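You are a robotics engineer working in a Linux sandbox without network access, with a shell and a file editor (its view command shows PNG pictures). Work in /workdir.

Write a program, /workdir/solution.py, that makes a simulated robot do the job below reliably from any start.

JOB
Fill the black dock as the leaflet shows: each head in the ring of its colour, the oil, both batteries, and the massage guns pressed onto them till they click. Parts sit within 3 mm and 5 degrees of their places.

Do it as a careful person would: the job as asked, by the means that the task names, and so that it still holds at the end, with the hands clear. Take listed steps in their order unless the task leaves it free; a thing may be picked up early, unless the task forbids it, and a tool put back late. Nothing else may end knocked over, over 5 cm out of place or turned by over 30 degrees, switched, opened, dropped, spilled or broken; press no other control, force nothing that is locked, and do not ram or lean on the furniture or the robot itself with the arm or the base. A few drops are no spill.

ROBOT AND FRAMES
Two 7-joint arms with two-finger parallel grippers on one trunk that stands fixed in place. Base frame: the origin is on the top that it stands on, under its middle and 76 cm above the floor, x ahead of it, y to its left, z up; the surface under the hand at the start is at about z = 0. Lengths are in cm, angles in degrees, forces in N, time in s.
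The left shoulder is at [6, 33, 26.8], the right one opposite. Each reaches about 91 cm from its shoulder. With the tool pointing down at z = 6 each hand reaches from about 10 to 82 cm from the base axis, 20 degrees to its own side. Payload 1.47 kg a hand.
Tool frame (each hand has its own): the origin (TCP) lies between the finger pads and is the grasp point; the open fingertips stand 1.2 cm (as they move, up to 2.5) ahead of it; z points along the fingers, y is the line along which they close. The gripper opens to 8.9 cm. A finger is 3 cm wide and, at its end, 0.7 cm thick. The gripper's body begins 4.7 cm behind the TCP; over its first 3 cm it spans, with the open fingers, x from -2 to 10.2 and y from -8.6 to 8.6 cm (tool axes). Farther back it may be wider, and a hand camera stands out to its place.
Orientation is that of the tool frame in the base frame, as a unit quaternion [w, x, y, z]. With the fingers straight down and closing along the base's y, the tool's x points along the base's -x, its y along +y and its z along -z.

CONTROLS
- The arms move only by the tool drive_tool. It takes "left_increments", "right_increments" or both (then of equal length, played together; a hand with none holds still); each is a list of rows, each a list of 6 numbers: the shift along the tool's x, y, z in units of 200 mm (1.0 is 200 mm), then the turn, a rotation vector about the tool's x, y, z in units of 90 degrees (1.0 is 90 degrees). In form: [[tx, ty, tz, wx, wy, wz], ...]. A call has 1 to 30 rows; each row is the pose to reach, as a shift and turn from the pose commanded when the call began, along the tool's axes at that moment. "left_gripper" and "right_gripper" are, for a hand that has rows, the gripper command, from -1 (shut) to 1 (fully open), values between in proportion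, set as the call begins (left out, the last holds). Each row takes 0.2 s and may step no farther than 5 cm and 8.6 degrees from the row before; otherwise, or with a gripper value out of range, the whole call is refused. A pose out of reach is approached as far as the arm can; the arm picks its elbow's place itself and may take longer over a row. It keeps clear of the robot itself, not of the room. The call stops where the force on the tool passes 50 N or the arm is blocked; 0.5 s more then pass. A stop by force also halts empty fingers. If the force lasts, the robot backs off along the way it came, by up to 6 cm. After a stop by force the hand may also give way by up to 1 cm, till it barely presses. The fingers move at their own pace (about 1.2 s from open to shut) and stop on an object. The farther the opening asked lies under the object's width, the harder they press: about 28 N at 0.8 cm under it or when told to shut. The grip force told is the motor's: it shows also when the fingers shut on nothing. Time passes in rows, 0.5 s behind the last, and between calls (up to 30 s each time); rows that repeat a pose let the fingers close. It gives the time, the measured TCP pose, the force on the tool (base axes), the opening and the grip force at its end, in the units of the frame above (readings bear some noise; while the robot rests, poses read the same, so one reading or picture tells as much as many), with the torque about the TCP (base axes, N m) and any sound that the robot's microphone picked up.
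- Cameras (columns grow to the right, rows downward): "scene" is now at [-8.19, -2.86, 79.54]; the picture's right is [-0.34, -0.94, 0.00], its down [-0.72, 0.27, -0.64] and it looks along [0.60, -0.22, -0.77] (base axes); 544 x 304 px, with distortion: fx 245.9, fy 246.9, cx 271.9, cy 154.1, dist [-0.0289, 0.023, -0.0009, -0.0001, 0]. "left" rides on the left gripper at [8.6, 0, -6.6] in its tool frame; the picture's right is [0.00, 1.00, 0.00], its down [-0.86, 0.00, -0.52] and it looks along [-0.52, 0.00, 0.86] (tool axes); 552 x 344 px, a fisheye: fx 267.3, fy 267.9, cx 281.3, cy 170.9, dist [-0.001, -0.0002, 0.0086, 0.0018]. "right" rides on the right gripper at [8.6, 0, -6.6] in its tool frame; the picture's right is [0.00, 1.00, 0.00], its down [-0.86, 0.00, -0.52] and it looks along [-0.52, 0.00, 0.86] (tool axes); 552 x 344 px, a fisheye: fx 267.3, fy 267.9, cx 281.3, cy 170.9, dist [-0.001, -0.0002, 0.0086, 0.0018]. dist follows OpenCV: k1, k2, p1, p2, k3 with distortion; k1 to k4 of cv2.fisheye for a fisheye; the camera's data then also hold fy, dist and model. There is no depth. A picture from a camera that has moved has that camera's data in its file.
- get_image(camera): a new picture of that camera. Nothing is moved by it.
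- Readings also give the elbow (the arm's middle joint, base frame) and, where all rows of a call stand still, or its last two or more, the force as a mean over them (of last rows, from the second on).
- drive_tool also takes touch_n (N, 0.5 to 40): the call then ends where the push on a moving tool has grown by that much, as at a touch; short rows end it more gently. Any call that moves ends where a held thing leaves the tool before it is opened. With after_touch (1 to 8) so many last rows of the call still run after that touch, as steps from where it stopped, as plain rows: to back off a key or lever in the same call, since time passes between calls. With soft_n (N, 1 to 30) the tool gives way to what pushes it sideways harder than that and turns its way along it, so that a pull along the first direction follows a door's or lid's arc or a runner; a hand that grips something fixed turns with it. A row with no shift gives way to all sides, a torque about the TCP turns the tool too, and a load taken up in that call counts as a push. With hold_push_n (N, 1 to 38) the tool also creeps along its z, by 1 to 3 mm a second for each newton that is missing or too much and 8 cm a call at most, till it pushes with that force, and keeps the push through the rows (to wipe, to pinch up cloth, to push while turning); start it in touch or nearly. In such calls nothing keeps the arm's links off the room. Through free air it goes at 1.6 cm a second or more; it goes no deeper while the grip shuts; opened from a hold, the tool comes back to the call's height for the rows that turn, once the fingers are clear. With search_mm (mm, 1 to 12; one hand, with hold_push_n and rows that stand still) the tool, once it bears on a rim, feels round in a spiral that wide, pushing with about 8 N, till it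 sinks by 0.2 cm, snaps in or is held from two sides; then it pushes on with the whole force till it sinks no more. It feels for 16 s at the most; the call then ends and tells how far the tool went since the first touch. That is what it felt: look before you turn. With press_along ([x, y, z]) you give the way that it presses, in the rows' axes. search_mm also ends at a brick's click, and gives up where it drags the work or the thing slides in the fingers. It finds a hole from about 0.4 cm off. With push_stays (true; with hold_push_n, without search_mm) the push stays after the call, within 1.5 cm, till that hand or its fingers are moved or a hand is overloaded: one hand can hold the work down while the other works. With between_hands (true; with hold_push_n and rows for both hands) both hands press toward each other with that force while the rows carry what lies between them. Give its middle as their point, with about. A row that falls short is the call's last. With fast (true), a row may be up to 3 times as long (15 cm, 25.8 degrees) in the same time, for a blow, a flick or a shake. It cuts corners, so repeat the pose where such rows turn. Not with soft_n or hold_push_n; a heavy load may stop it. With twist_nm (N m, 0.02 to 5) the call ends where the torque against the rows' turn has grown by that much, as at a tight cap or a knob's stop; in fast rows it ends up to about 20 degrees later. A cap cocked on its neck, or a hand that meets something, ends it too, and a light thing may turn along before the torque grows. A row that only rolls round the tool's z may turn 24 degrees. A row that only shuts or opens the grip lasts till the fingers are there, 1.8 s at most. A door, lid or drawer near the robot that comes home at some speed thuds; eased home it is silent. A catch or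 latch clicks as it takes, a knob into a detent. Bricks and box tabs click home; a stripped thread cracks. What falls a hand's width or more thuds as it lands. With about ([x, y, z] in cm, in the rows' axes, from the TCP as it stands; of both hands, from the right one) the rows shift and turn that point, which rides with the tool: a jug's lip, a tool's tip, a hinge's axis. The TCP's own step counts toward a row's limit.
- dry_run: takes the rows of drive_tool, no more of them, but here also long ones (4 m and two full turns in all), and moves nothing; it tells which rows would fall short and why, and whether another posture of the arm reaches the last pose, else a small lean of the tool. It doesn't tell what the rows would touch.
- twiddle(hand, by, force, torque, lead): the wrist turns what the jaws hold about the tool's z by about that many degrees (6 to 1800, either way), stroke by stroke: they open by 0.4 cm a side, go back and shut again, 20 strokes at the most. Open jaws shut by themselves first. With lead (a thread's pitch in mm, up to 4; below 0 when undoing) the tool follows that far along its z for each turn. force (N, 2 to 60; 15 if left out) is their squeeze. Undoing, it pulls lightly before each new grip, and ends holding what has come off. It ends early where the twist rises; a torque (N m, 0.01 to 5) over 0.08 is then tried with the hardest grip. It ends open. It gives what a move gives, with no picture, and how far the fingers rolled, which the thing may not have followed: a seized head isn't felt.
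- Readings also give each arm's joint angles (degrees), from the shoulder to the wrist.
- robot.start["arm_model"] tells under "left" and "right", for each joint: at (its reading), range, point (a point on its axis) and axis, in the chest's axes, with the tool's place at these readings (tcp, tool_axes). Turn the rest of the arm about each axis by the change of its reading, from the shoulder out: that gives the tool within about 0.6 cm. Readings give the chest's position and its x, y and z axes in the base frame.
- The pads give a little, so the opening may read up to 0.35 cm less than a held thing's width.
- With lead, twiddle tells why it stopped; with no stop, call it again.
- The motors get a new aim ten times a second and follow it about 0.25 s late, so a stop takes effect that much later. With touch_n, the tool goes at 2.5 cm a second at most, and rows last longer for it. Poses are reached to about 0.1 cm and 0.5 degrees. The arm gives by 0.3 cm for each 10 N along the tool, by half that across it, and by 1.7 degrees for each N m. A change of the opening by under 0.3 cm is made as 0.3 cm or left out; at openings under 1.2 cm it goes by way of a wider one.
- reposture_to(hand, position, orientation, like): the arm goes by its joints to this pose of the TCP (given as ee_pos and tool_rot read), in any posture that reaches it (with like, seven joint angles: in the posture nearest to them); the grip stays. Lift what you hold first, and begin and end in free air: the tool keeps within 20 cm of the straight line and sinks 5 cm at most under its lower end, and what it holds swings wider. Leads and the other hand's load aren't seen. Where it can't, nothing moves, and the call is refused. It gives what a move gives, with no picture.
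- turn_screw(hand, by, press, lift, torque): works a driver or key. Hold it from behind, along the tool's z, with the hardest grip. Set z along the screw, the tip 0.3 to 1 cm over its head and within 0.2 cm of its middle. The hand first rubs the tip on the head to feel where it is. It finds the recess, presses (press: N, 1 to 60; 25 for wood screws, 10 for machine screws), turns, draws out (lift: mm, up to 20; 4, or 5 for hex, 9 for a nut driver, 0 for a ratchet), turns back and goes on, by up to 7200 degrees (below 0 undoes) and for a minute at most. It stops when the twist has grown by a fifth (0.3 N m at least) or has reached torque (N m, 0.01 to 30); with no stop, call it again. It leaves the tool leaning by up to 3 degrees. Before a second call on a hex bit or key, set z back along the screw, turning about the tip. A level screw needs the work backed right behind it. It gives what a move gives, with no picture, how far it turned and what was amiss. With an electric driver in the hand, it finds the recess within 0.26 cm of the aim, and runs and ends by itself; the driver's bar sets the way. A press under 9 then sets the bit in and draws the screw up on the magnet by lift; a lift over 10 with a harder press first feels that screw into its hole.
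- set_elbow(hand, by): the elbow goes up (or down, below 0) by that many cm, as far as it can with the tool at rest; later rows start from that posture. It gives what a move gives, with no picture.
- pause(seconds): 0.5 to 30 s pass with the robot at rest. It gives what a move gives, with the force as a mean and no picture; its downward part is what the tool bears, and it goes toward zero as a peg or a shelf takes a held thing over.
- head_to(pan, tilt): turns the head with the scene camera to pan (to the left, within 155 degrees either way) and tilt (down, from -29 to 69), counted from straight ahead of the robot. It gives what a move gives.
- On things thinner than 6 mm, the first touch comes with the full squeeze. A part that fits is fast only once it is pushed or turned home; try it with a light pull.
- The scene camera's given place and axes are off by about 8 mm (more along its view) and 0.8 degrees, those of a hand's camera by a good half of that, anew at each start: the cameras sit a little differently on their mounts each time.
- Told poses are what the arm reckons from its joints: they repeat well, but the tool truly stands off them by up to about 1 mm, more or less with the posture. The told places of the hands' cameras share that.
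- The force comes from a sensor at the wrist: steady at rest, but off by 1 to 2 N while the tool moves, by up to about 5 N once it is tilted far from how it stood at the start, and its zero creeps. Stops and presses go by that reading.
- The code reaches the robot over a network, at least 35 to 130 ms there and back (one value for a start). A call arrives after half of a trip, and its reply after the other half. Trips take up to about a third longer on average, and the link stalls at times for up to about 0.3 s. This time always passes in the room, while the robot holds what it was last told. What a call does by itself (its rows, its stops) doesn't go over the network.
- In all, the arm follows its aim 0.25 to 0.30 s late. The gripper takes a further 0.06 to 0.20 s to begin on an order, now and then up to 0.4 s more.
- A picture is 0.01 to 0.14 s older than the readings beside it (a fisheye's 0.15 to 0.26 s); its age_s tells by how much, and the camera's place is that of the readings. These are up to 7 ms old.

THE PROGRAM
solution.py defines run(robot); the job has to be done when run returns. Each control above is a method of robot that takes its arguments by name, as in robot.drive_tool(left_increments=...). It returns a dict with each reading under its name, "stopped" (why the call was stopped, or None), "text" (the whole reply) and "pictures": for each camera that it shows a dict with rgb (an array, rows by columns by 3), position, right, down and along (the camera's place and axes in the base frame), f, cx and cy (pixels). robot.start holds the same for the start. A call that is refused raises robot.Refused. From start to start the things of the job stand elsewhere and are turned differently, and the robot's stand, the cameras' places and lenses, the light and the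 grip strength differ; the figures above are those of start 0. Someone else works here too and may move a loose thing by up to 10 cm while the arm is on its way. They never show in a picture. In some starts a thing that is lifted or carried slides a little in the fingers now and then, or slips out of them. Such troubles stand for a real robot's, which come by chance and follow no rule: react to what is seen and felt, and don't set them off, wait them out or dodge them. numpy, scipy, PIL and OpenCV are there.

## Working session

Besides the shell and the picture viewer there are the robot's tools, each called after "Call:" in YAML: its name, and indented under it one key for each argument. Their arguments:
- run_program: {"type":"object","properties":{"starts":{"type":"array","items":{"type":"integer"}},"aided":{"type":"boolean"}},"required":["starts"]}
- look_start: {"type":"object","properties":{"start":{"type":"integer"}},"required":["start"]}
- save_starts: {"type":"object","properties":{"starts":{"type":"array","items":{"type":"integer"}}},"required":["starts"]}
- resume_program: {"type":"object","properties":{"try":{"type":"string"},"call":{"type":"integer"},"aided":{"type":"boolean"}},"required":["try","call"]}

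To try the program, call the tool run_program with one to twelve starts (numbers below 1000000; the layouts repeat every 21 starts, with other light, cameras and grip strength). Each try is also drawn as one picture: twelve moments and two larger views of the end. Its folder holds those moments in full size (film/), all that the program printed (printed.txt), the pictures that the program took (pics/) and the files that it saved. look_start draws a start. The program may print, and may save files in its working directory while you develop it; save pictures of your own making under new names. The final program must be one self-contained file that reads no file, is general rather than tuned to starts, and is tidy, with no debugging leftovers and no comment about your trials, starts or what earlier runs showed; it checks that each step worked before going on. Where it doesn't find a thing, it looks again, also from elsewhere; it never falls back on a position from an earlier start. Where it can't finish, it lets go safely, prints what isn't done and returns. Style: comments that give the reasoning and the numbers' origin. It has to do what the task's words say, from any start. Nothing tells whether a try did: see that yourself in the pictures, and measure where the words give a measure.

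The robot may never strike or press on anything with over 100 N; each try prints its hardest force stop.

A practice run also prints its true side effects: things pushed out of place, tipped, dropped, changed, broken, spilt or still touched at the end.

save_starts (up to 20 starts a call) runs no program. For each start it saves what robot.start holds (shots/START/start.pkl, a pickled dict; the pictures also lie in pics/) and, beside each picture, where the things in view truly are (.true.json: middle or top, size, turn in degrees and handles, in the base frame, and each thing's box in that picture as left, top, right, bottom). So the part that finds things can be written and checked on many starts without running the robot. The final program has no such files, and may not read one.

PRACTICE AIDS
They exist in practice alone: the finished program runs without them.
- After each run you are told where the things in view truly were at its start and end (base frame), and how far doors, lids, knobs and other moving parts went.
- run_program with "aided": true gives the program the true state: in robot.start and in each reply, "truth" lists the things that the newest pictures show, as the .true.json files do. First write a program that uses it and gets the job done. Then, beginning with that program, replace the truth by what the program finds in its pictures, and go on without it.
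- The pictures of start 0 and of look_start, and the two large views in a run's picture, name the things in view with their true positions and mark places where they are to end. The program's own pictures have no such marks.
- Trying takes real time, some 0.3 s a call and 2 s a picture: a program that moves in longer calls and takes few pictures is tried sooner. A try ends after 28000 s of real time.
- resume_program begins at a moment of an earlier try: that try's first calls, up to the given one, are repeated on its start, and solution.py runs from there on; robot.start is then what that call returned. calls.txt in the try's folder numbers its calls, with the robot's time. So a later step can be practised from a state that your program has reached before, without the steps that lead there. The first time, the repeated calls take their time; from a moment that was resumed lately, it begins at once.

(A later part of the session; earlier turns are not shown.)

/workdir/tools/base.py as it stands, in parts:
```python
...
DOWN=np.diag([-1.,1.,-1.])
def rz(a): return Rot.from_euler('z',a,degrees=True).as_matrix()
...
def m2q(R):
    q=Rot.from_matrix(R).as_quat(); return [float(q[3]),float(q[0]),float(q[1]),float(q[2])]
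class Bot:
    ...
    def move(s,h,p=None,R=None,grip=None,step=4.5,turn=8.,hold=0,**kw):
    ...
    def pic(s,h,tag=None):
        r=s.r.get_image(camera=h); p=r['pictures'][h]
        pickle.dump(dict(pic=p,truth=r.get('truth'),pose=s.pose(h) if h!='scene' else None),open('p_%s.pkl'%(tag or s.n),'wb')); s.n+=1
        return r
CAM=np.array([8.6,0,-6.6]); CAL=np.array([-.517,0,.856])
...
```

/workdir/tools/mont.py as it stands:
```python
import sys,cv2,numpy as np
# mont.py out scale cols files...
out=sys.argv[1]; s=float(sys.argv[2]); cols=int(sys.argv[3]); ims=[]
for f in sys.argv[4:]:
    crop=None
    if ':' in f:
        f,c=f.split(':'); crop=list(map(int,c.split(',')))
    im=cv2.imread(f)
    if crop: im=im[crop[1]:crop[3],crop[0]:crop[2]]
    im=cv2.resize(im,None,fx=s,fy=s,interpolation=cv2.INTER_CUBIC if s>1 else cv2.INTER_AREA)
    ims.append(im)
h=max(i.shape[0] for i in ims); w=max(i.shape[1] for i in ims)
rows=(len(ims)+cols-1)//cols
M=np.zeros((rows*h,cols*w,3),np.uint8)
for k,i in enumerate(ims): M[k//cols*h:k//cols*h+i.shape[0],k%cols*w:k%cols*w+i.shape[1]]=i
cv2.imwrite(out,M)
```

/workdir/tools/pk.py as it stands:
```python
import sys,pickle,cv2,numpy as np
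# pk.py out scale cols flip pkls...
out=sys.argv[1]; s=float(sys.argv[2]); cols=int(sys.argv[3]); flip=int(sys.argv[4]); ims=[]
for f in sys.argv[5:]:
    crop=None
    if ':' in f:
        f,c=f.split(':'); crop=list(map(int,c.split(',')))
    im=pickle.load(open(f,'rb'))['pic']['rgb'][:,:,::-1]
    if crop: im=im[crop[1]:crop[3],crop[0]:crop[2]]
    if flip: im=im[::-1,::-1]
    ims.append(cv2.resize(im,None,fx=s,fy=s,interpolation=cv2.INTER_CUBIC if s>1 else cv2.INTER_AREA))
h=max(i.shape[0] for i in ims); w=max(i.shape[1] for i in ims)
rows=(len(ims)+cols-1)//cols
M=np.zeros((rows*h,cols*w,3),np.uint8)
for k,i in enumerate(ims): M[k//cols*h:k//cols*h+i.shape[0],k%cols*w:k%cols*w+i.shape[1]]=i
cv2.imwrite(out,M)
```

View /workdir/v/a.png

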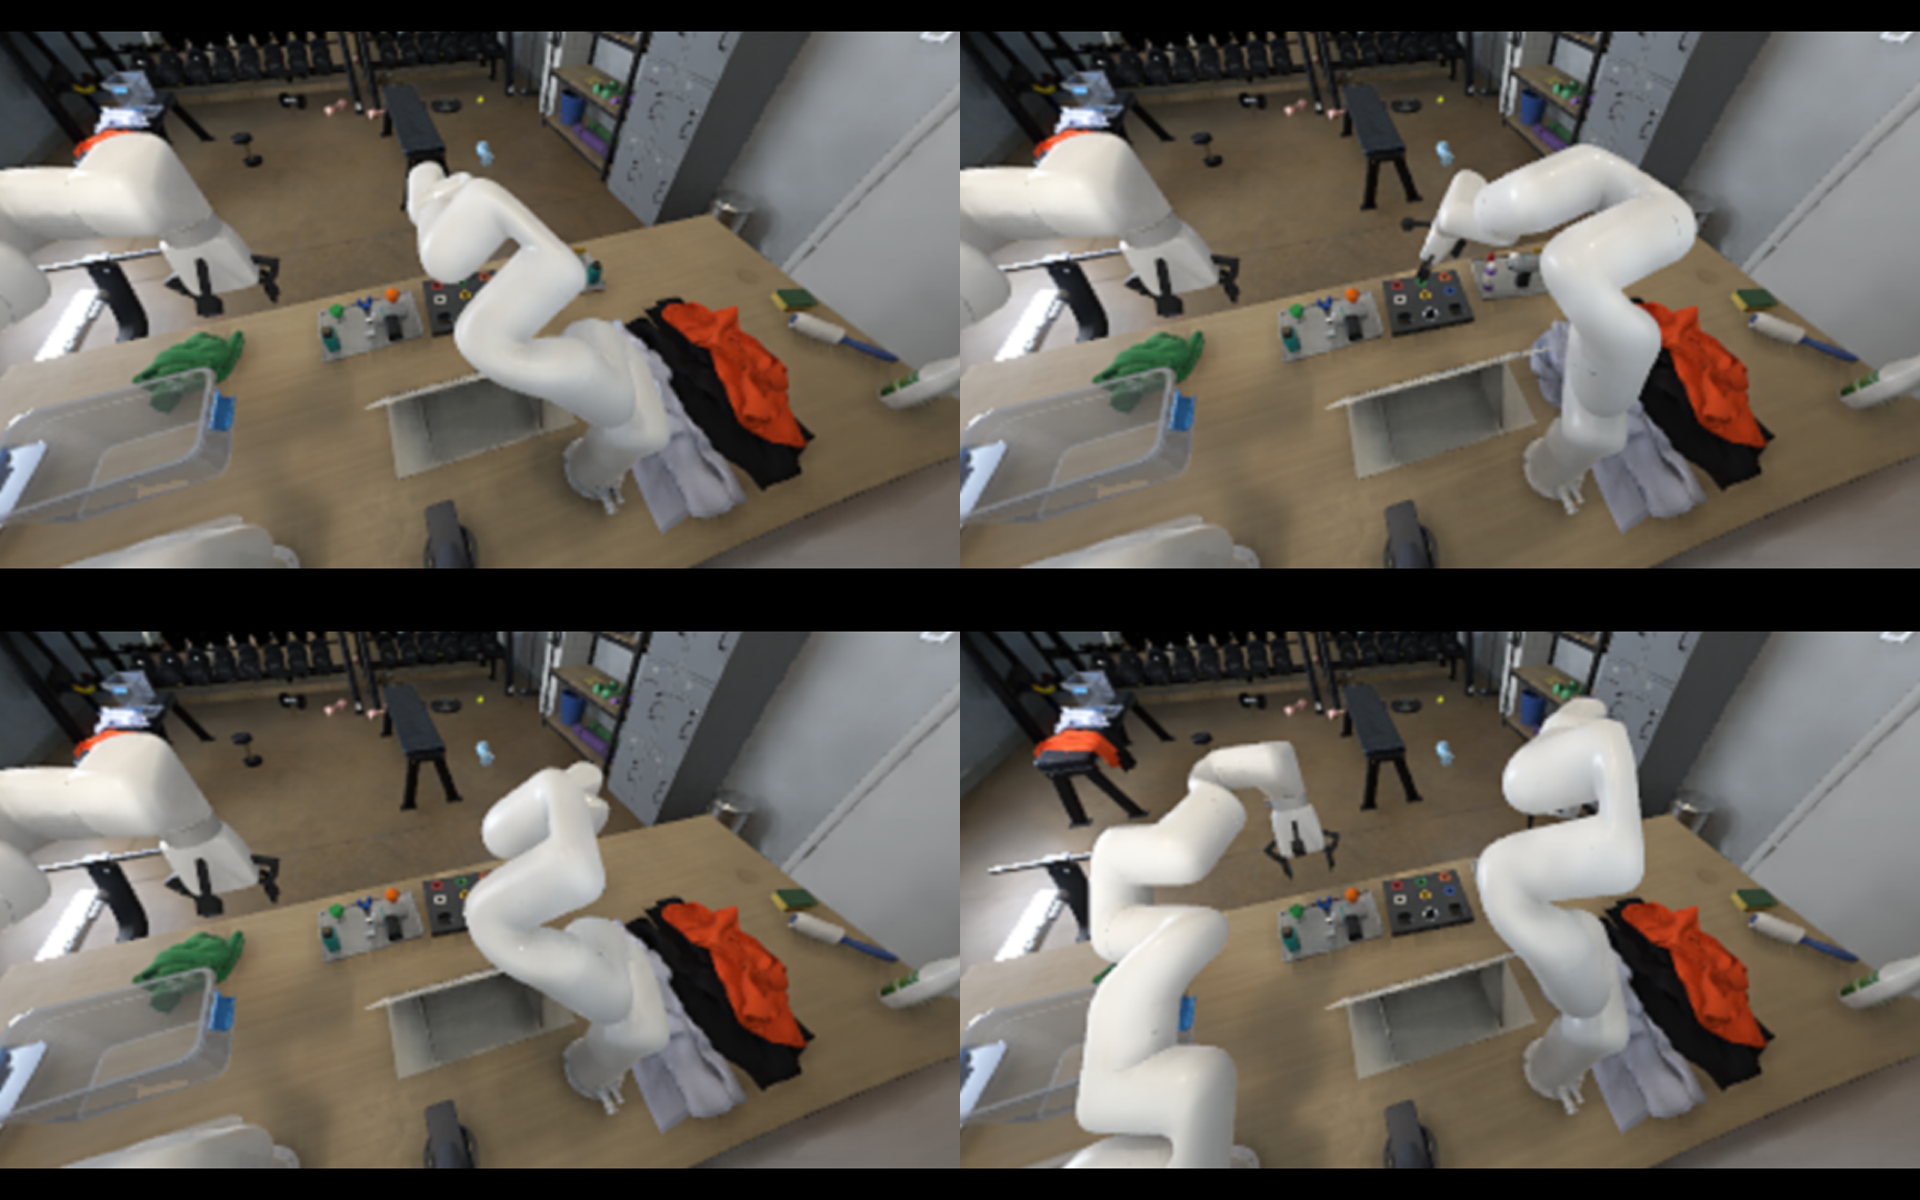

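```bash
cd /workdir; cat >> tools/base.py <<'E'
def frames(model,q):
    # returns joint points, axes (base frame) and tool pose
    T=np.eye(4); P=[];A=[]; off=np.array([0,0,26.79])
    for i in range(7):
        p=np.array(model['point'][i])+off; a=np.array(model['axis'][i])
        P.append(T[:3,:3]@p+T[:3,3]); A.append(T[:3,:3]@a)
        M=np.eye(4); M[:3,:3]=Rot.from_rotvec(a/np.linalg.norm(a)*(q[i]-model['at'][i]),degrees=True).as_matrix(); M[:3,3]=p-M[:3,:3]@p
        T=T@M
    return np.array(P),np.array(A),T[:3,:3]@(np.array(model['tcp'])+off)+T[:3,3],T[:3,:3]@np.array(model['tool_axes']).T
def proj(pic,X):
    d=(np.atleast_2d(X)-pic['position'])@np.array([pic['right'],pic['down'],pic['along']]).T
    k=pic['dist']
    if pic['model']=='fisheye':
        r=np.hypot(d[:,0],d[:,1])+1e-12; t=np.arctan2(r,d[:,2]); td=t*(1+k[0]*t**2+k[1]*t**4+k[2]*t**6+k[3]*t**8); x=d[:,0]*td/r; y=d[:,1]*td/r
    else:
        a=d[:,0]/d[:,2]; b=d[:,1]/d[:,2]; r2=a*a+b*b; g=1+k[0]*r2+k[1]*r2**2+k[4]*r2**3
        x=a*g+2*k[2]*a*b+k[3]*(r2+2*a*a); y=b*g+k[2]*(r2+2*b*b)+2*k[3]*a*b
    return np.c_[x*pic['f']+pic['cx'],y*pic['fy']+pic['cy']]
E
python3 - <<'E'
exec(open('/workdir/tools/base.py').read())
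np.set_printoptions(precision=3,suppress=True)
for s in (0,3,7):
  st=pickle.load(open(f'/workdir/shots/{s}/start.pkl','rb'))
  for h in ('left','right'):
    P,A,p,R=frames(st['arm_model'][h],np.zeros(7)); print(h,P.round(2).tolist(),A.round(2).tolist(),p,R.round(2).tolist())
for s in range(21):
  st=pickle.load(open(f'/workdir/shots/{s}/start.pkl','rb'))
  print(s,[ (round(st['pictures'][c]['f']),st['pictures'][c]['rgb'].shape[:2]) for c in ('right','left','scene')],st['pictures']['scene']['position'],st['chest position'],st['head pan, tilt'],st['right_joint angles'],st['left_joint angles'])
E
```

```text
left [[6.0, 33.0, 26.79], [6.0, 33.0, 26.79], [6.0, 33.0, 56.1], [11.25, 33.0, 56.09], [3.5, 33.0, 90.34], [3.5, 33.0, 90.34], [-4.1, 32.99, 100.04]] [[0.0, 0.0, -1.0], [0.0, 1.0, 0.0], [-0.0, -0.0, -1.0], [0.0, 1.0, -0.0], [-0.0, 0.0, -1.0], [0.0, 1.0, 0.0], [0.0, 0.0, -1.0]] [ -4.088  32.985 115.023] [[-1.0, -0.0, -0.0], [0.0, -1.0, -0.0], [-0.0, -0.0, 1.0]]
right [[6.0, -33.0, 26.79], [6.0, -33.0, 26.79], [6.0, -33.0, 56.1], [11.25, -33.0, 56.09], [3.49, -33.0, 90.34], [3.49, -33.0, 90.34], [-4.11, -33.0, 100.05]] [[0.0, 0.0, 1.0], [0.0, 1.0, 0.0], [0.0, -0.0, 1.0], [0.0, 1.0, 0.0], [-0.0, -0.0, 1.0], [0.0, 1.0, -0.0], [-0.0, -0.0, 1.0]] [ -4.105 -32.998 115.026] [[-1.0, -0.0, -0.0], [0.0, -1.0, -0.0], [-0.0, -0.0, 1.0]]
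left [[6.0, 33.0, 26.79], [6.0, 33.0, 26.79], [6.0, 33.0, 56.1], [11.25, 33.0, 56.09], [3.5, 33.0, 90.34], [3.5, 33.0, 90.34], [-4.1, 33.0, 100.05]] [[0.0, 0.0, -1.0], [-0.0, 1.0, 0.0], [-0.0, -0.0, -1.0], [0.0, 1.0, -0.0], [-0.0, -0.0, -1.0], [0.0, 1.0, -0.0], [-0.0, -0.0, -1.0]] [ -4.095  33.006 115.03 ] [[-1.0, -0.0, 0.0], [0.0, -1.0, 0.0], [0.0, 0.0, 1.0]]
right [[6.0, -33.0, 26.79], [6.0, -33.0, 26.79], [6.01, -33.0, 56.09], [11.26, -32.99, 56.1], [3.51, -33.0, 90.35], [3.51, -33.0, 90.35], [-4.08, -33.0, 100.05]] [[0.0, 0.0, 1.0], [0.0, 1.0, 0.0], [0.0, 0.0, 1.0], [-0.0, 1.0, 0.0], [0.0, -0.0, 1.0], [-0.0, 1.0, 0.0], [0.0, -0.0, 1.0]] [ -4.078 -33.    115.034] [[-1.0, 0.0, 0.0], [-0.0, -1.0, -0.0], [0.0, -0.0, 1.0]]
left [[6.0, 33.0, 26.79], [6.0, 33.0, 26.79], [6.0, 33.0, 56.09], [11.25, 33.01, 56.09], [3.49, 33.0, 90.34], [3.49, 33.0, 90.34], [-4.11, 33.01, 100.04]] [[0.0, 0.0, -1.0], [0.0, 1.0, 0.0], [0.0, -0.0, -1.0], [0.0, 1.0, -0.0], [-0.0, -0.0, -1.0], [0.0, 1.0, -0.0], [-0.0, -0.0, -1.0]] [ -4.1    33.015 115.022] [[-1.0, -0.0, 0.0], [0.0, -1.0, 0.0], [0.0, 0.0, 1.0]]
right [[6.0, -33.0, 26.79], [6.0, -33.0, 26.79], [6.0, -33.0, 56.09], [11.25, -33.0, 56.09], [3.5, -33.0, 90.33], [3.5, -33.0, 90.33], [-4.1, -32.99, 100.03]] [[0.0, 0.0, 1.0], [-0.0, 1.0, 0.0], [-0.0, 0.0, 1.0], [0.0, 1.0, 0.0], [0.0, 0.0, 1.0], [0.0, 1.0, -0.0], [0.0, 0.0, 1.0]] [ -4.11  -32.989 115.009] [[-1.0, -0.0, 0.0], [0.0, -1.0, 0.0], [0.0, 0.0, 1.0]]
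0 [(267, (344, 552)), (267, (344, 552)), (246, (304, 544))] [-8.19 -2.86 79.54] [0.02, -0.0, 26.79] [-20.1, 50.5] [-53.0, -31.0, 23.1, 122.0, 11.8, 87.1, 146.5] [22.8, 16.8, 16.6, 80.1, -4.7, 83.8, -140.7]
1 [(267, (344, 552)), (267, (344, 552)), (237, (304, 544))] [-7.83 -1.33 79.47] [0.02, -0.0, 26.79] [-9.2, 50.9] [-59.9, -9.8, 39.9, 108.4, 6.4, 79.2, 158.4] [31.0, 9.8, 10.1, 85.6, -1.7, 84.8, -138.9]
2 [(267, (344, 552)), (267, (344, 552)), (199, (304, 544))] [-8.01 -2.49 79.6 ] [0.01, -0.02, 26.8] [-17.4, 50.1] [-57.2, -25.6, 34.7, 128.0, 14.8, 74.0, 150.6] [22.6, 5.7, 14.3, 110.6, -1.6, 63.8, -142.5]
3 [(267, (344, 552)), (267, (344, 552)), (195, (304, 544))] [-7.56 -1.64 79.94] [0.0, 0.0, 26.78] [-11.0, 47.8] [-63.6, -15.6, 43.5, 112.4, 10.9, 79.3, 156.8] [24.8, 8.4, 15.9, 91.9, -2.4, 79.9, -138.9]
4 [(267, (344, 552)), (267, (344, 552)), (187, (304, 544))] [-7.81 -1.69 79.59] [0.01, 0.01, 26.8] [-11.7, 50.2] [-30.5, -17.5, -27.4, 115.2, -7.9, 80.6, 124.5] [16.1, 10.2, 21.3, 97.3, -3.8, 73.2, -141.8]
5 [(267, (344, 552)), (267, (344, 552)), (248, (304, 544))] [-7.63 -1.76 79.87] [0.0, 0.01, 26.8] [-11.9, 48.2] [-62.4, -27.2, 41.7, 126.5, 18.3, 75.2, 151.2] [43.7, 4.4, 5.4, 103.1, -0.5, 72.6, -130.8]
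6 [(267, (344, 552)), (267, (344, 552)), (204, (304, 544))] [-7.62 -1.07 79.72] [0.02, -0.01, 26.8] [-7.3, 49.3] [-58.0, -32.9, 34.9, 132.2, 18.6, 76.5, 147.9] [25.5, 10.0, 16.4, 86.5, -2.9, 83.9, -138.0]
7 [(267, (344, 552)), (267, (344, 552)), (208, (304, 544))] [-9.14 -3.77 78.93] [-0.01, -0.0, 26.79] [-28.8, 54.9] [56.8, -46.7, -39.0, 125.9, -27.3, 93.2, -153.9] [-79.4, -21.6, 51.5, 130.3, 18.6, 64.7, 141.9]
8 [(267, (344, 552)), (267, (344, 552)), (196, (304, 544))] [-7.79 -4.45 81.23] [-0.0, -0.01, 26.8] [-28.4, 39.5] [-43.4, -18.2, 25.2, 129.3, 8.3, 67.5, 157.4] [27.9, 5.2, 9.9, 99.1, -0.9, 75.7, -141.9]
9 [(267, (344, 552)), (267, (344, 552)), (231, (304, 544))] [-7.63 -1.28 79.73] [0.01, -0.01, 26.8] [-8.7, 49.2] [-61.4, -15.1, -1.3, 121.9, -0.4, 73.3, 117.4] [24.6, 5.0, 12.8, 90.3, -1.2, 84.8, -142.5]
10 [(267, (344, 552)), (267, (344, 552)), (245, (304, 544))] [-7.69 -0.84 79.59] [0.01, -0.0, 26.81] [-5.7, 50.2] [-74.8, -17.7, 55.0, 120.4, 15.3, 70.6, 153.6] [4.9, 22.0, 32.9, 86.1, -12.1, 75.5, -141.0]
11 [(267, (344, 552)), (267, (344, 552)), (237, (304, 544))] [-7.77 -1.39 79.57] [0.0, 0.01, 26.8] [-9.6, 50.3] [-42.3, -10.6, 22.0, 121.3, 4.2, 68.6, 157.8] [26.5, 4.6, 10.8, 92.3, -0.9, 83.1, -142.7]
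12 [(267, (344, 552)), (267, (344, 552)), (226, (304, 544))] [-7.66 -2.11 79.93] [-0.01, 0.0, 26.8] [-14.2, 47.8] [-69.8, -21.8, 44.1, 121.2, 15.6, 75.4, 148.1] [24.7, 7.6, 15.2, 89.6, -2.0, 83.1, -140.1]
13 [(267, (344, 552)), (267, (344, 552)), (237, (304, 544))] [-8.19 -2.67 79.45] [0.01, 0.01, 26.82] [-18.9, 51.1] [-43.0, -20.6, 12.3, 127.5, 4.5, 72.8, 147.3] [45.1, 4.9, 4.6, 95.3, -0.4, 79.9, -130.3]
14 [(267, (344, 552)), (267, (344, 552)), (196, (304, 544))] [-7.74 -1.82 79.73] [0.01, 0.01, 26.79] [-12.5, 49.2] [-61.2, -26.7, 40.1, 119.8, 17.0, 81.6, 153.2] [27.9, 7.9, 12.1, 89.6, -1.7, 82.7, -139.9]
15 [(267, (344, 552)), (267, (344, 552)), (205, (304, 544))] [-7.79 -1.25 79.51] [-0.0, -0.0, 26.8] [-8.6, 50.7] [-63.6, -15.4, 0.2, 119.1, 0.0, 76.3, 116.6] [2.5, 17.1, 32.0, 90.3, -9.2, 75.2, -144.2]
16 [(267, (344, 552)), (267, (344, 552)), (221, (304, 544))] [-7.67 -1.37 79.69] [-0.0, 0.01, 26.79] [-9.3, 49.4] [-65.7, -13.6, 42.1, 122.0, 9.8, 68.6, 152.0] [34.6, -9.0, 5.7, 110.9, 1.0, 77.8, -140.1]
17 [(267, (344, 552)), (267, (344, 552)), (232, (304, 544))] [-7.65 -1.72 79.83] [-0.0, -0.02, 26.78] [-11.6, 48.5] [-63.2, -24.1, 26.2, 116.7, 10.4, 85.3, 140.1] [12.2, 16.4, 26.1, 87.1, -7.3, 78.2, -141.1]
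18 [(267, (344, 552)), (267, (344, 552)), (247, (304, 544))] [-7.74 -2.09 79.82] [0.02, 0.02, 26.82] [-14.2, 48.6] [-68.7, -17.9, 46.5, 122.4, 13.6, 70.5, 151.9] [38.0, -6.3, 4.1, 108.1, 0.5, 78.1, -138.1]
19 [(267, (344, 552)), (267, (344, 552)), (234, (304, 544))] [-7.67 -1.45 79.73] [0.0, 0.01, 26.8] [-9.9, 49.2] [-4.9, -26.2, -49.2, 113.5, -19.6, 84.7, 130.8] [36.3, 14.8, 7.3, 98.8, -2.0, 66.5, -135.9]
20 [(267, (344, 552)), (267, (344, 552)), (231, (304, 544))] [-7.56 -1.77 79.97] [0.0, 0.0, 26.81] [-11.8, 47.6] [52.3, -26.0, -97.8, 89.8, -25.8, 86.8, 135.1] [25.5, 10.9, 17.2, 90.6, -3.3, 79.1, -136.9]
```

```bash
cd /workdir; cat >> tools/base.py <<'E'
def lookat(cam,target,up=(0,0,1),roll=0):
    # tool pose whose camera at cam looks at target; picture's down = 'up' direction projected
    a=np.array(target,float)-cam; a/=np.linalg.norm(a); d=np.array(up,float); d-=a*(a@d); d/=np.linalg.norm(d); r=np.cross(d,a)
    C=np.array([[0,1,0],[-.856,0,-.517],[-.517,0,.856]]).T; C=C/np.linalg.norm(C,axis=0)
    R=np.c_[r,d,a]@C.T
    u,_,v=np.linalg.svd(R); R=u@v
    return np.array(cam,float)-R@CAM,R
def repo(b,h,p,R,like):
    b.last=b.r.reposture_to(hand=h,position=[float(v) for v in p],orientation=m2q(R),like=[float(v) for v in like])
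    print('repo',h,b.last[h+'_ee_pos'],b.last[h+'_joint angles'],b.last['time'],b.last['stopped'])
def both(b,cam,tag):
    r=b.r.get_image(camera=cam)
    pickle.dump(dict(pic=r['pictures'][cam],truth=r.get('truth'),last={k:v for k,v in b.last.items() if k not in('pictures',)},model=b.r.start['arm_model']),open('p_%s.pkl'%tag,'wb'))
E
cat > tools/e1.py <<'E'
def run(robot):
    b=Bot(robot)
    b.move('left',[45,25,33],DOWN)
    repo(b,'right',[52,-40,30],rz(180)@DOWN,[-8,5,0,100,0,80,0])
    for p,yaw in (([60,-20,20],180),([69,-12,9],180),([69,-12,9],90),([69,-12,9],270),([65,-60,20],270),([65,-60,20],90),([48,-25,20],180),([69,-12,12],180)):
        b.move('right',p,rz(yaw)@DOWN)
    both(b,'scene','s0')
    p,R=lookat([45,25,28],[35,-25,32]); b.move('left',p,R); both(b,'left','a0')
    b.move('right',[60,-15,25],rz(180)@DOWN)
    p,R=lookat([60,12,32],[60,-15,32]); b.move('left',p,R); both(b,'left','g0')
    b.move('right',R=rz(90)@DOWN); both(b,'left','g1')
    b.move('right',grip=0.0,hold=5); both(b,'left','g2')
    b.move('right',R=rz(180)@DOWN)
    b.move('right',R=rz(270)@DOWN); both(b,'left','g3')
    b.move('right',grip=-1.0,hold=5); both(b,'left','g4')
    print(b.last['text'])
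E
cat tools/base.py tools/e1.py > solution.py
```

```text
(no output)
```

Call:
run_program:
  starts: [5]

```text
start 5: the program ran to its end; ended at 55 s after 25 calls; force stops 0; side effects: box tipped; box was pushed out of place; picture: runs/007_start5/film.png
truly, at the start (base frame, cm): massage gun dock middle [59.1, -26.5, 1.4], turned 85.0 degrees; ball massage head middle [68.1, -4.4, 3.9], turned 93.0 degrees; flat massage head middle [67.2, 11.6, 3.0], turned 93.0 degrees; bullet massage head middle [65.0, -47.2, 3.8], turned 98.0 degrees; fork massage head middle [65.9, 1.8, 3.6], turned -100.0 degrees; wedge massage head middle [67.1, -63.0, 3.6], turned 98.0 degrees; cushion massage head middle [66.0, -55.1, 3.5], turned 98.0 degrees; massage oil bottle middle [56.0, -45.7, 5.4], turned 98.0 degrees; gun battery middle [58.8, -66.6, 4.1], turned 98.0 degrees; gun battery middle [58.3, 13.5, 4.1], turned 93.0 degrees; massage gun middle [57.4, -56.1, 6.0], turned -172.0 degrees; massage gun middle [57.2, -0.9, 6.0], turned 85.0 degrees; massage gun dock leaflet middle [31.3, -15.3, 13.3], turned 77.0 degrees; left massage gun parts tray middle [61.4, -55.7, 1.0], turned 98.0 degrees; right massage gun parts tray middle [62.9, 3.3, 1.0], turned 93.0 degrees; table box left latch middle [36.3, 32.7, 11.9], turned to 148.0 degrees (shut 0.0, open 150.0)
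truly, at the end (base frame, cm): massage gun dock middle [52.8, -24.7, 1.4], turned 84.0 degrees; ball massage head middle [68.1, -4.4, 3.9], turned 93.0 degrees; flat massage head middle [67.2, 11.6, 3.0], turned 93.0 degrees; bullet massage head middle [65.0, -47.2, 3.8], turned 98.0 degrees; fork massage head middle [65.9, 1.8, 3.6], turned -100.0 degrees; cushion massage head middle [66.0, -55.1, 3.5], turned 98.0 degrees; massage oil bottle middle [56.0, -45.7, 5.4], turned 98.0 degrees; gun battery middle [58.8, -66.6, 4.1], turned 98.0 degrees; gun battery middle [58.3, 13.5, 4.1], turned 93.0 degrees; massage gun middle [57.4, -56.1, 6.0], turned -172.0 degrees; massage gun middle [57.2, -0.9, 6.0], turned 85.0 degrees; table box left latch middle [46.3, 25.5, 9.5], turned to 147.8 degrees (shut 0.0, open 150.0); right massage gun parts tray middle [62.9, 3.3, 1.0], turned 93.0 degrees; massage gun dock leaflet middle [32.9, -13.6, 13.3], turned 79.0 degrees; storage box middle [49.0, 43.1, 8.8], turned 94.0 degrees
truly, parts that move: table box left latch turns from 0 (shut) to 150 (open) degrees: 148 at the start, 147.8 to 148 on the way, 147.8 at the end
 0.0] w 8.88 0.0 J [-42.7, 67.8, 91.5, 96.7, -67.4, 89.1, 54.1] t 33.2 stopped in row 5 (right hand): the arm was blocked; the commanded pose is now the measured one 
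move left [43.09 15.43 32.73] -> [43.56, 18.46, 33.02] rot err 36.3 F [0.1, -0.2, 0.0] T [0.05, 0.01, -0.03] w 8.88 0.1 J [118.1, -115.5, -44.4, 130.8, -66.3, 95.6, -175.3] t 36.9  
move right [ 60. -15.  25.] -> [59.97, -15.0, 24.98] rot err 0.3 F [0.3, -0.2, -0.4] T [0.03, 0.04, 0.0] w 8.88 0.1 J [-35.5, 61.2, 95.9, 84.6, -61.4, 97.8, 52.7] t 38.1  
move left [60.    1.9  35.95] -> [44.19, 17.57, 33.21] rot err 25.3 F [0.1, -0.2, 0.0] T [0.04, 0.01, -0.03] w 8.88 0.1 J [120.6, -115.5, -44.0, 129.6, -67.7, 95.8, -175.4] t 39.7  
move right [ 59.97 -14.99  25.05] -> [59.98, -14.95, 25.05] rot err 0.1 F [-0.1, 0.2, 0.1] T [-0.02, -0.02, 0.01] w 8.88 0.0 J [-36.0, 50.3, 85.7, 86.0, -50.3, 89.2, 138.1] t 42.9  
move right [ 59.98 -14.95  25.05] -> [59.99, -14.97, 25.03] rot err 0.2 F [-0.1, -0.1, -0.1] T [0.02, -0.03, 0.01] w 4.4 0.1 J [-36.0, 50.4, 85.7, 86.0, -50.3, 89.2, 138.1] t 45.9  
move right [ 59.99 -14.97  25.03] -> [59.96, -14.96, 24.98] rot err 0.3 F [-0.3, 0.3, 0.0] T [-0.04, -0.04, 0.0] w 4.4 0.0 J [-35.9, 60.9, 95.8, 85.1, -61.2, 97.2, 52.7] t 49.0  
move right [ 59.96 -14.96  24.98] -> [60.0, -14.95, 25.02] rot err 0.2 F [-0.2, 0.3, 0.3] T [-0.03, -0.03, 0.0] w 4.4 0.0 J [-33.9, 68.6, 103.0, 83.9, -69.4, 104.4, -34.9] t 52.0  
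move right [ 60.   -14.95  25.02] -> [60.0, -14.95, 24.99] rot err 0.1 F [0.1, 0.2, 0.0] T [-0.02, 0.01, 0.0] w 0.0 21.1 J [-33.9, 68.6, 103.0, 83.9, -69.4, 104.4, -34.9] t 54.7  
time: 54.7
left_ee_pos: [44.19, 17.58, 33.21]
left_tool_rot: [0.253, 0.499, 0.771, -0.304]
left_wrist_force: [0.1, 0.0, 0.1]
left_mean force: [0.07, -0.07, 0.14]
left_wrist_torque: [0.04, 0.02, -0.03]
left_width: 8.88
left_finger_force: 0.1
left_joint angles: [120.6, -115.4, -44.0, 129.6, -67.7, 95.8, -175.4]
left_elbow: [23.37, 55.33, 17.6]
right_ee_pos: [60.0, -14.95, 24.99]
right_tool_rot: [-0.001, 0.707, 0.707, -0.001]
right_wrist_force: [0.1, 0.2, 0.0]
right_mean force: [0.04, 0.07, 0.01]
right_wrist_torque: [-0.02, 0.01, 0.0]
right_width: 0.0
right_finger_force: 21.1
right_joint angles: [-33.9, 68.6, 103.0, 83.9, -69.4, 104.4, -34.9]
right_elbow: [31.09, -43.71, 38.59]
right joints allow a turn about the tool's z of: [230.0, -140.0]
chest position: [0.0, 0.01, 26.8]
chest axes: [[1.0, 0.0, 0.0], [0.0, 1.0, 0.0], [0.0, 0.0, 1.0]]
head pan, tilt: [-11.9, 48.2]
stops so far: 1
```

```bash
cd /workdir; sed -E 's/F \[[^]]*\] T \[[^]]*\]//' runs/007_start5/printed.txt | head -14 | cut -c1-260;  python3 tools/mont.py v/a.png 0.9 3 runs/007_start5/film/{01,02,03,04,05,06,07,08,11}*.*
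```

```text
move left [45. 25. 33.] -> [44.95, 24.92, 32.95] rot err 0.2  w 8.88 0.0 J [27.5, -16.3, -13.5, 116.5, -3.9, 79.4, -164.8] t 2.8  
repo right [51.97, -40.0, 29.98] [-9.6, -2.8, 1.0, 108.2, 0.0, 74.5, -8.6] 6.7 None
move right [ 60. -20.  20.] -> [60.09, -19.94, 20.11] rot err 0.3  w 8.88 0.1 J [4.2, 18.0, 10.8, 98.7, -3.9, 63.7, 16.5] t 8.4  
move right [ 69. -12.   9.] -> [68.81, -11.96, 9.08] rot err 0.5  w 8.88 0.2 J [11.9, 46.6, 9.9, 72.3, -7.7, 61.5, 22.1] t 10.6  
move right [ 69. -12.   9.] -> [69.02, -12.0, 8.99] rot err 0.1  w 8.88 0.0 J [23.3, 47.2, -7.4, 71.2, 6.2, 62.1, 105.2] t 13.6  
move right [ 69. -12.   9.] -> [69.02, -12.04, 9.0] rot err 0.1  w 8.88 0.0 J [3.1, 49.4, 24.1, 70.9, -20.3, 63.8, -61.3] t 18.8  
move right [ 65. -60.  20.] -> [65.2, -59.84, 19.94] rot err 0.2  w 8.88 0.1 J [-37.5, 40.2, 21.2, 66.8, -14.0, 75.5, -107.5] t 22.3  
move right [ 65. -60.  20.] -> [64.95, -60.16, 19.89] rot err 90.5  w 8.88 0.0 J [-60.3, 79.1, 104.7, 62.4, -86.7, 108.1, -175.5] t 25.6  
move right [ 48. -25.  20.] -> [48.0, -24.97, 19.92] rot err 0.2  w 8.88 0.1 J [-70.6, 67.3, 108.6, 123.3, -61.3, 91.8, 57.0] t 31.6  
move right [ 69. -12.  12.] -> [59.69, -17.82, 15.53] rot err 0.5  w 8.88 0.0 J [-42.7, 67.8, 91.5, 96.7, -67.4, 89.1, 54.1] t 33.2 stopped in row 5 (right hand): the arm was blocked; the commanded pose is now the measured one 
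move left [43.09 15.43 32.73] -> [43.56, 18.46, 33.02] rot err 36.3  w 8.88 0.1 J [118.1, -115.5, -44.4, 130.8, -66.3, 95.6, -175.3] t 36.9  
move right [ 60. -15.  25.] -> [59.97, -15.0, 24.98] rot err 0.3  w 8.88 0.1 J [-35.5, 61.2, 95.9, 84.6, -61.4, 97.8, 52.7] t 38.1  
move left [60.    1.9  35.95] -> [44.19, 17.57, 33.21] rot err 25.3  w 8.88 0.1 J [120.6, -115.5, -44.0, 129.6, -67.7, 95.8, -175.4] t 39.7  
move right [ 59.97 -14.99  25.05] -> [59.98, -14.95, 25.05] rot err 0.1  w 8.88 0.0 J [-36.0, 50.3, 85.7, 86.0, -50.3, 89.2, 138.1] t 42.9  
```

View /workdir/v/a.png

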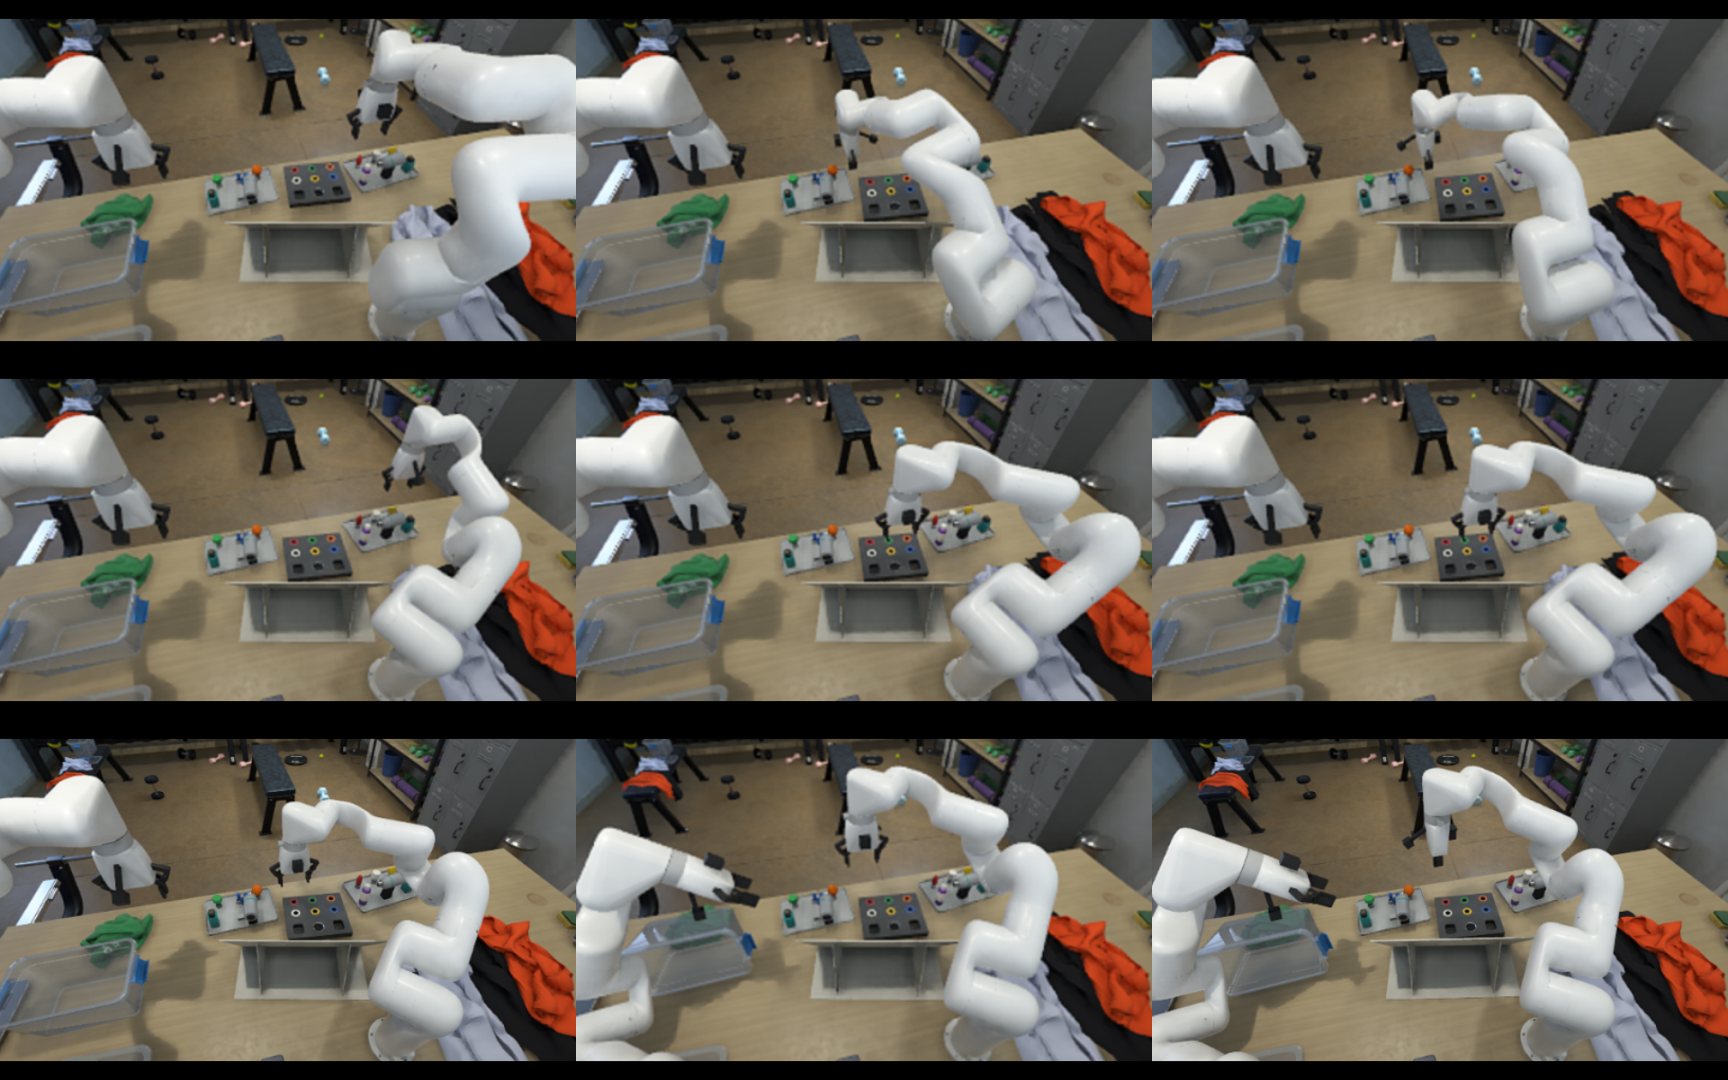

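```bash
cd /workdir; cat >> tools/base.py <<'E'
JP=np.array([[0,0,0],[0,0,0],[0,0,29.3],[5.25,0,29.3],[-2.5,0,63.55],[-2.5,0,63.55],[-10.1,0,73.25]]); JA=np.array([[0,0,1.],[0,1,0]]*3+[[0,0,1.]])
SH={'left':np.array([6,33,26.79]),'right':np.array([6,-33,26.79])}
SG={'left':np.array([-1,1,-1,1,-1,1,-1.]),'right':np.ones(7)}
def fk(h,q):
    q=np.radians(q)*SG[h]; R=np.eye(3); t=SH[h].copy(); L=[];P=[];A=[]
    for i in range(7):
        P.append(R@JP[i]+t); A.append(R@JA[i]*SG[h][i]); c,s=np.cos(q[i]),np.sin(q[i])
        M=np.array([[c,-s,0],[s,c,0],[0,0,1]]) if i%2==0 else np.array([[c,0,s],[0,1,0],[-s,0,c]])
        t=t+R@(JP[i]-M@JP[i]); R=R@M; L.append((R,t))
    return R@np.array([-10.1,0,88.24])+t,R@np.diag([-1.,-1,1]),np.array(P),np.array(A),L
def ik(h,p,R,q,j3=None,it=60,W=None):
    q=np.array(q,float); W=np.ones(7) if W is None else W
    for _ in range(it):
        p0,R0,P,A,L=fk(h,q); e=np.r_[(p-p0)/100,Rot.from_matrix(R@R0.T).as_rotvec()]
        J=np.r_[np.cross(A,p0-P).T/100,A.T]
        if j3 is not None: J=np.r_[J,[[0,0,.3,0,0,0,0]]]; e=np.r_[e,.3*np.radians(j3-q[2])]
        d=W*(J.T@np.linalg.solve((J*W)@J.T+1e-5*np.eye(len(e)),e)); d*=min(1,.2/(np.abs(d).max()+1e-12)); q+=np.degrees(d)
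        if np.abs(e).max()<1e-5: break
    return q,np.abs(e).max()
E
python3 - <<'E'
exec(open('/workdir/tools/base.py').read())
np.set_printoptions(precision=1,suppress=True)
def sim(h,q,p,R,n=30):
    p0,R0=fk(h,q)[:2]; w=Rot.from_matrix(R0.T@R).as_rotvec()
    for k in range(1,n+1): q,_=ik(h,p0+(np.array(p)-p0)*k/n,R0@Rot.from_rotvec(w*k/n).as_matrix(),q)
    return q
print(fk('right',[-9.6,-2.8,1.0,108.2,0.0,74.5,-8.6])[:2])
print(sim('right',[-9.6,-2.8,1.0,108.2,0.0,74.5,-8.6],[60,-20,20],rz(180)@DOWN),[4.2, 18.0, 10.8, 98.7, -3.9, 63.7, 16.5])
print(sim('right',[4.2, 18.0, 10.8, 98.7, -3.9, 63.7, 16.5],[69,-12,9],rz(180)@DOWN),[11.9, 46.6, 9.9, 72.3, -7.7, 61.5, 22.1])
print(sim('right',[11.9, 46.6, 9.9, 72.3, -7.7, 61.5, 22.1],[69,-12,9],rz(90)@DOWN),[23.3, 47.2, -7.4, 71.2, 6.2, 62.1, 105.2])
print(sim('right',[3.1, 49.4, 24.1, 70.9, -20.3, 63.8, -61.3],[65,-60,20],rz(270)@DOWN),[-37.5, 40.2, 21.2, 66.8, -14.0, 75.5, -107.5])
print(sim('left',[43.7, 4.4, 5.4, 103.1, -0.5, 72.6, -130.8],[45,25,33],DOWN),[27.5, -16.3, -13.5, 116.5, -3.9, 79.4, -164.8])
for p,R in [lookat([45,22,28],[35,-25,36],up=(0,0,1)),lookat([60,12,32],[60,-15,32])]:
    print(p,R,ik('left',p,R,[30,20,0,100,0,60,0],0))
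E
```

```text
(array([ 52., -40.,  30.]), array([[ 1., -0.,  0.],
       [-0., -1., -0.],
       [ 0.,  0., -1.]]))
[ 3.9 17.9 11.  99.1 -3.7 63.4 16.1] [4.2, 18.0, 10.8, 98.7, -3.9, 63.7, 16.5]
[12.  47.2  9.9 71.3 -8.2 62.2 22.6] [11.9, 46.6, 9.9, 72.3, -7.7, 61.5, 22.1]
[ 23.   47.   -6.9  71.3   5.7  62.  105.5] [23.3, 47.2, -7.4, 71.2, 6.2, 62.1, 105.2]
[ -37.4   39.6   20.4   67.5  -13.3   75.1 -107.9] [-37.5, 40.2, 21.2, 66.8, -14.0, 75.5, -107.5]
[  28.5  -16.3  -14.5  116.3   -4.1   79.5 -164.7] [27.5, -16.3, -13.5, 116.5, -3.9, 79.4, -164.8]
[43.1 12.9 33.6] [[ 0.1  1.  -0.2]
 [ 0.4 -0.2 -0.9]
 [-0.9 -0.  -0.4]] (array([ -3.5,  -6.9,   0. , 126.2,  63.6,  92.1,  57.2]), np.float64(2.226439566758039e-06))
[60.   1.9 35.9] [[ 0.   1.   0. ]
 [ 0.5  0.  -0.9]
 [-0.9  0.  -0.5]] (array([12.9, 15.3, -0. , 93.6, 62.9, 69.6, 79.7]), np.float64(7.60023809000586e-06))
```

```bash
cd /workdir; cat >> tools/base.py <<'E'
def go(b,h,p,R,seed=None,j3=0):
    q,e=ik(h,np.array(p,float),R,b.last[h+'_joint angles'] if seed is None else seed,j3)
    assert e<1e-3,(q,e)
    q=(q+180)%360-180
    repo(b,h,p,R,q)
E
cat > tools/e1.py <<'E'
def run(robot):
    b=Bot(robot)
    b.move('left',[50,20,36],DOWN)
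    go(b,'left',[50,20,36],rz(180)@DOWN,[20,0,0,100,0,80,0])
    go(b,'right',[52,-40,30],rz(180)@DOWN,[-8,5,0,100,0,80,0])
    b.move('right',[60,-30,20]); go(b,'right',[69,-25,14],rz(180)@DOWN)
    both(b,'scene','s0')
    p,R=lookat([45,22,34],[38,-28,34]); go(b,'left',p,R,[-3,-7,0,126,63,92,57]); both(b,'left','a0')
    p,R=lookat([66,14,34],[38,-28,34]); go(b,'left',p,R); both(b,'left','a1')
    b.move('right',[60,-17,25],rz(180)@DOWN)
    p,R=lookat([60,10,34],[60,-17,34]); go(b,'left',p,R); both(b,'left','g0')
    b.move('right',R=rz(90)@DOWN); both(b,'left','g1')
    b.move('right',grip=0.0,hold=5); both(b,'left','g2')
    b.move('right',R=rz(180)@DOWN)
    b.move('right',R=rz(270)@DOWN); both(b,'left','g3')
    b.move('right',grip=-1.0,hold=5); both(b,'left','g4')
    both(b,'scene','s1')
E
cat tools/base.py tools/e1.py > solution.py
```

```text
(no output)
```

Call:
run_program:
  starts: [0]
  aided: true

```text
start 0: the program ran to its end; ended at 40 s after 23 calls; force stops 0; side effects: none; picture: runs/008_start0/film.png
truly, at the start (base frame, cm): massage gun dock middle [51.3, -27.1, 1.4], turned 10.0 degrees; ball massage head middle [62.0, -4.9, 3.9], turned 94.0 degrees; flat massage head middle [60.8, 11.1, 3.0], turned 94.0 degrees; bullet massage head middle [63.5, -47.4, 3.8], turned 87.0 degrees; fork massage head middle [58.8, 2.9, 3.6], turned 142.0 degrees; wedge massage head middle [62.8, -63.4, 3.6], turned 87.0 degrees; cushion massage head middle [61.7, -52.3, 3.5], turned 107.0 degrees; massage oil bottle middle [54.9, -44.4, 5.4], turned 87.0 degrees; gun battery middle [54.0, -65.4, 4.1], turned 87.0 degrees; gun battery middle [52.0, 12.9, 4.1], turned 94.0 degrees; massage gun middle [54.4, -54.9, 6.0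], turned 177.0 degrees; massage gun middle [52.7, 2.4, 6.0], turned 4.0 degrees; right massage gun parts tray middle [56.7, 2.8, 1.0], turned 94.0 degrees; massage gun dock leaflet middle [24.0, -11.8, 13.3], turned 96.0 degrees; left massage gun parts tray middle [58.4, -55.2, 1.0], turned 87.0 degrees; table box left latch middle [31.3, 32.7, 11.9], turned to 148.0 degrees (shut 0.0, open 150.0)
truly, at the end (base frame, cm): massage gun dock middle [51.3, -27.1, 1.4], turned 10.0 degrees; ball massage head middle [62.0, -4.9, 3.9], turned 94.0 degrees; flat massage head middle [60.8, 11.1, 3.0], turned 94.0 degrees; bullet massage head middle [63.5, -47.4, 3.8], turned 87.0 degrees; fork massage head middle [58.8, 2.9, 3.6], turned 142.0 degrees; cushion massage head middle [61.7, -52.3, 3.5], turned 107.0 degrees; massage oil bottle middle [54.9, -44.4, 5.4], turned 87.0 degrees; gun battery middle [52.0, 12.9, 4.1], turned 94.0 degrees; massage gun middle [54.4, -54.9, 6.0], turned 177.0 degrees; massage gun middle [52.7, 2.4, 6.0], turned 4.0 degrees; right massage gun parts tray middle [56.7, 2.8, 1.0], turned 94.0 degrees; massage gun dock leaflet middle [24.0, -11.8, 13.3], turned 96.0 degrees
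truly, parts that move: table box left latch turns from 0 (shut) to 150 (open) degrees: 148 at the start, 148 to 148 on the way, 148 at the end
move left [50. 20. 36.] -> [50.01, 19.98, 35.95] rot err 0.1 F [-0.1, -0.1, 0.0] T [0.01, -0.01, 0.0] w 8.88 0.0 J [8.6, -3.5, 7.5, 99.3, 0.5, 84.2, -163.8] t 2.4  
repo left [50.02, 19.96, 35.95] [4.6, -3.5, 11.3, 99.1, 0.9, 84.4, 15.8] 6.7 None
repo right [51.97, -39.97, 29.96] [-18.4, -2.8, 9.5, 108.2, 0.6, 74.6, -9.2] 10.6 None
move right [ 60. -30.  20.] -> [60.08, -30.15, 20.02] rot err 0.1 F [0.1, -0.1, -0.1] T [0.02, 0.02, -0.01] w 8.88 0.0 J [-10.2, 15.4, 14.7, 102.7, -4.2, 62.4, 5.9] t 12.8  
repo right [69.0, -25.07, 14.02] [7.2, 37.0, -0.1, 79.4, 0.1, 63.7, 7.1] 14.1 None
repo left [43.61, 11.91, 37.93] [-1.7, -13.5, 2.3, 122.2, 58.8, 86.5, 70.3] 16.2 None
repo left [60.4, 5.54, 38.03] [4.6, 54.7, 5.1, 27.8, 54.8, 116.7, 82.4] 19.8 None
move right [ 60. -17.  25.] -> [60.05, -16.97, 24.86] rot err 0.2 F [0.1, 0.0, 0.3] T [0.0, 0.01, -0.01] w 8.88 0.0 J [14.4, 17.6, 2.5, 91.1, -0.7, 71.4, 17.1] t 22.1  
repo left [60.04, -0.16, 37.91] [14.5, 15.9, 0.7, 90.2, 62.0, 68.9, 83.4] 25.0 None
move right [ 60.05 -16.97  24.91] -> [60.03, -16.95, 24.96] rot err 0.2 F [0.0, -0.2, 0.3] T [0.03, 0.0, 0.0] w 8.88 0.0 J [22.9, 17.7, -7.4, 91.0, 2.2, 71.5, 105.0] t 28.1  
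move right [ 60.03 -16.95  24.96] -> [60.03, -16.96, 24.97] rot err 0.0 F [0.1, -0.3, 0.3] T [0.05, 0.02, 0.0] w 4.4 0.0 J [22.8, 17.6, -7.4, 91.0, 2.2, 71.5, 104.9] t 30.7  
move right [ 60.03 -16.96  24.97] -> [60.0, -16.96, 24.92] rot err 0.3 F [0.1, -0.3, -0.1] T [0.03, 0.03, 0.0] w 4.4 0.1 J [14.0, 17.4, 3.0, 91.2, -0.9, 71.3, 16.9] t 33.8  
move right [ 60.   -16.96  24.92] -> [59.98, -16.92, 24.95] rot err 0.3 F [0.0, -0.1, 0.2] T [0.02, 0.0, -0.01] w 4.4 0.1 J [5.4, 17.7, 13.3, 91.3, -4.4, 71.3, -70.5] t 36.9  
move right [ 59.98 -16.92  24.95] -> [59.98, -16.93, 24.94] rot err 0.2 F [0.0, -0.3, 0.1] T [0.05, 0.0, -0.01] w 0.0 21.0 J [5.4, 17.7, 13.3, 91.3, -4.4, 71.3, -70.4] t 39.6
```

```bash
cd /workdir; python3 tools/pk.py v/a.png 1.5 2 1  runs/008_start0/p_{a0,a1,g0,g1,g2,g4}.pkl
```

```text
(no output)
```

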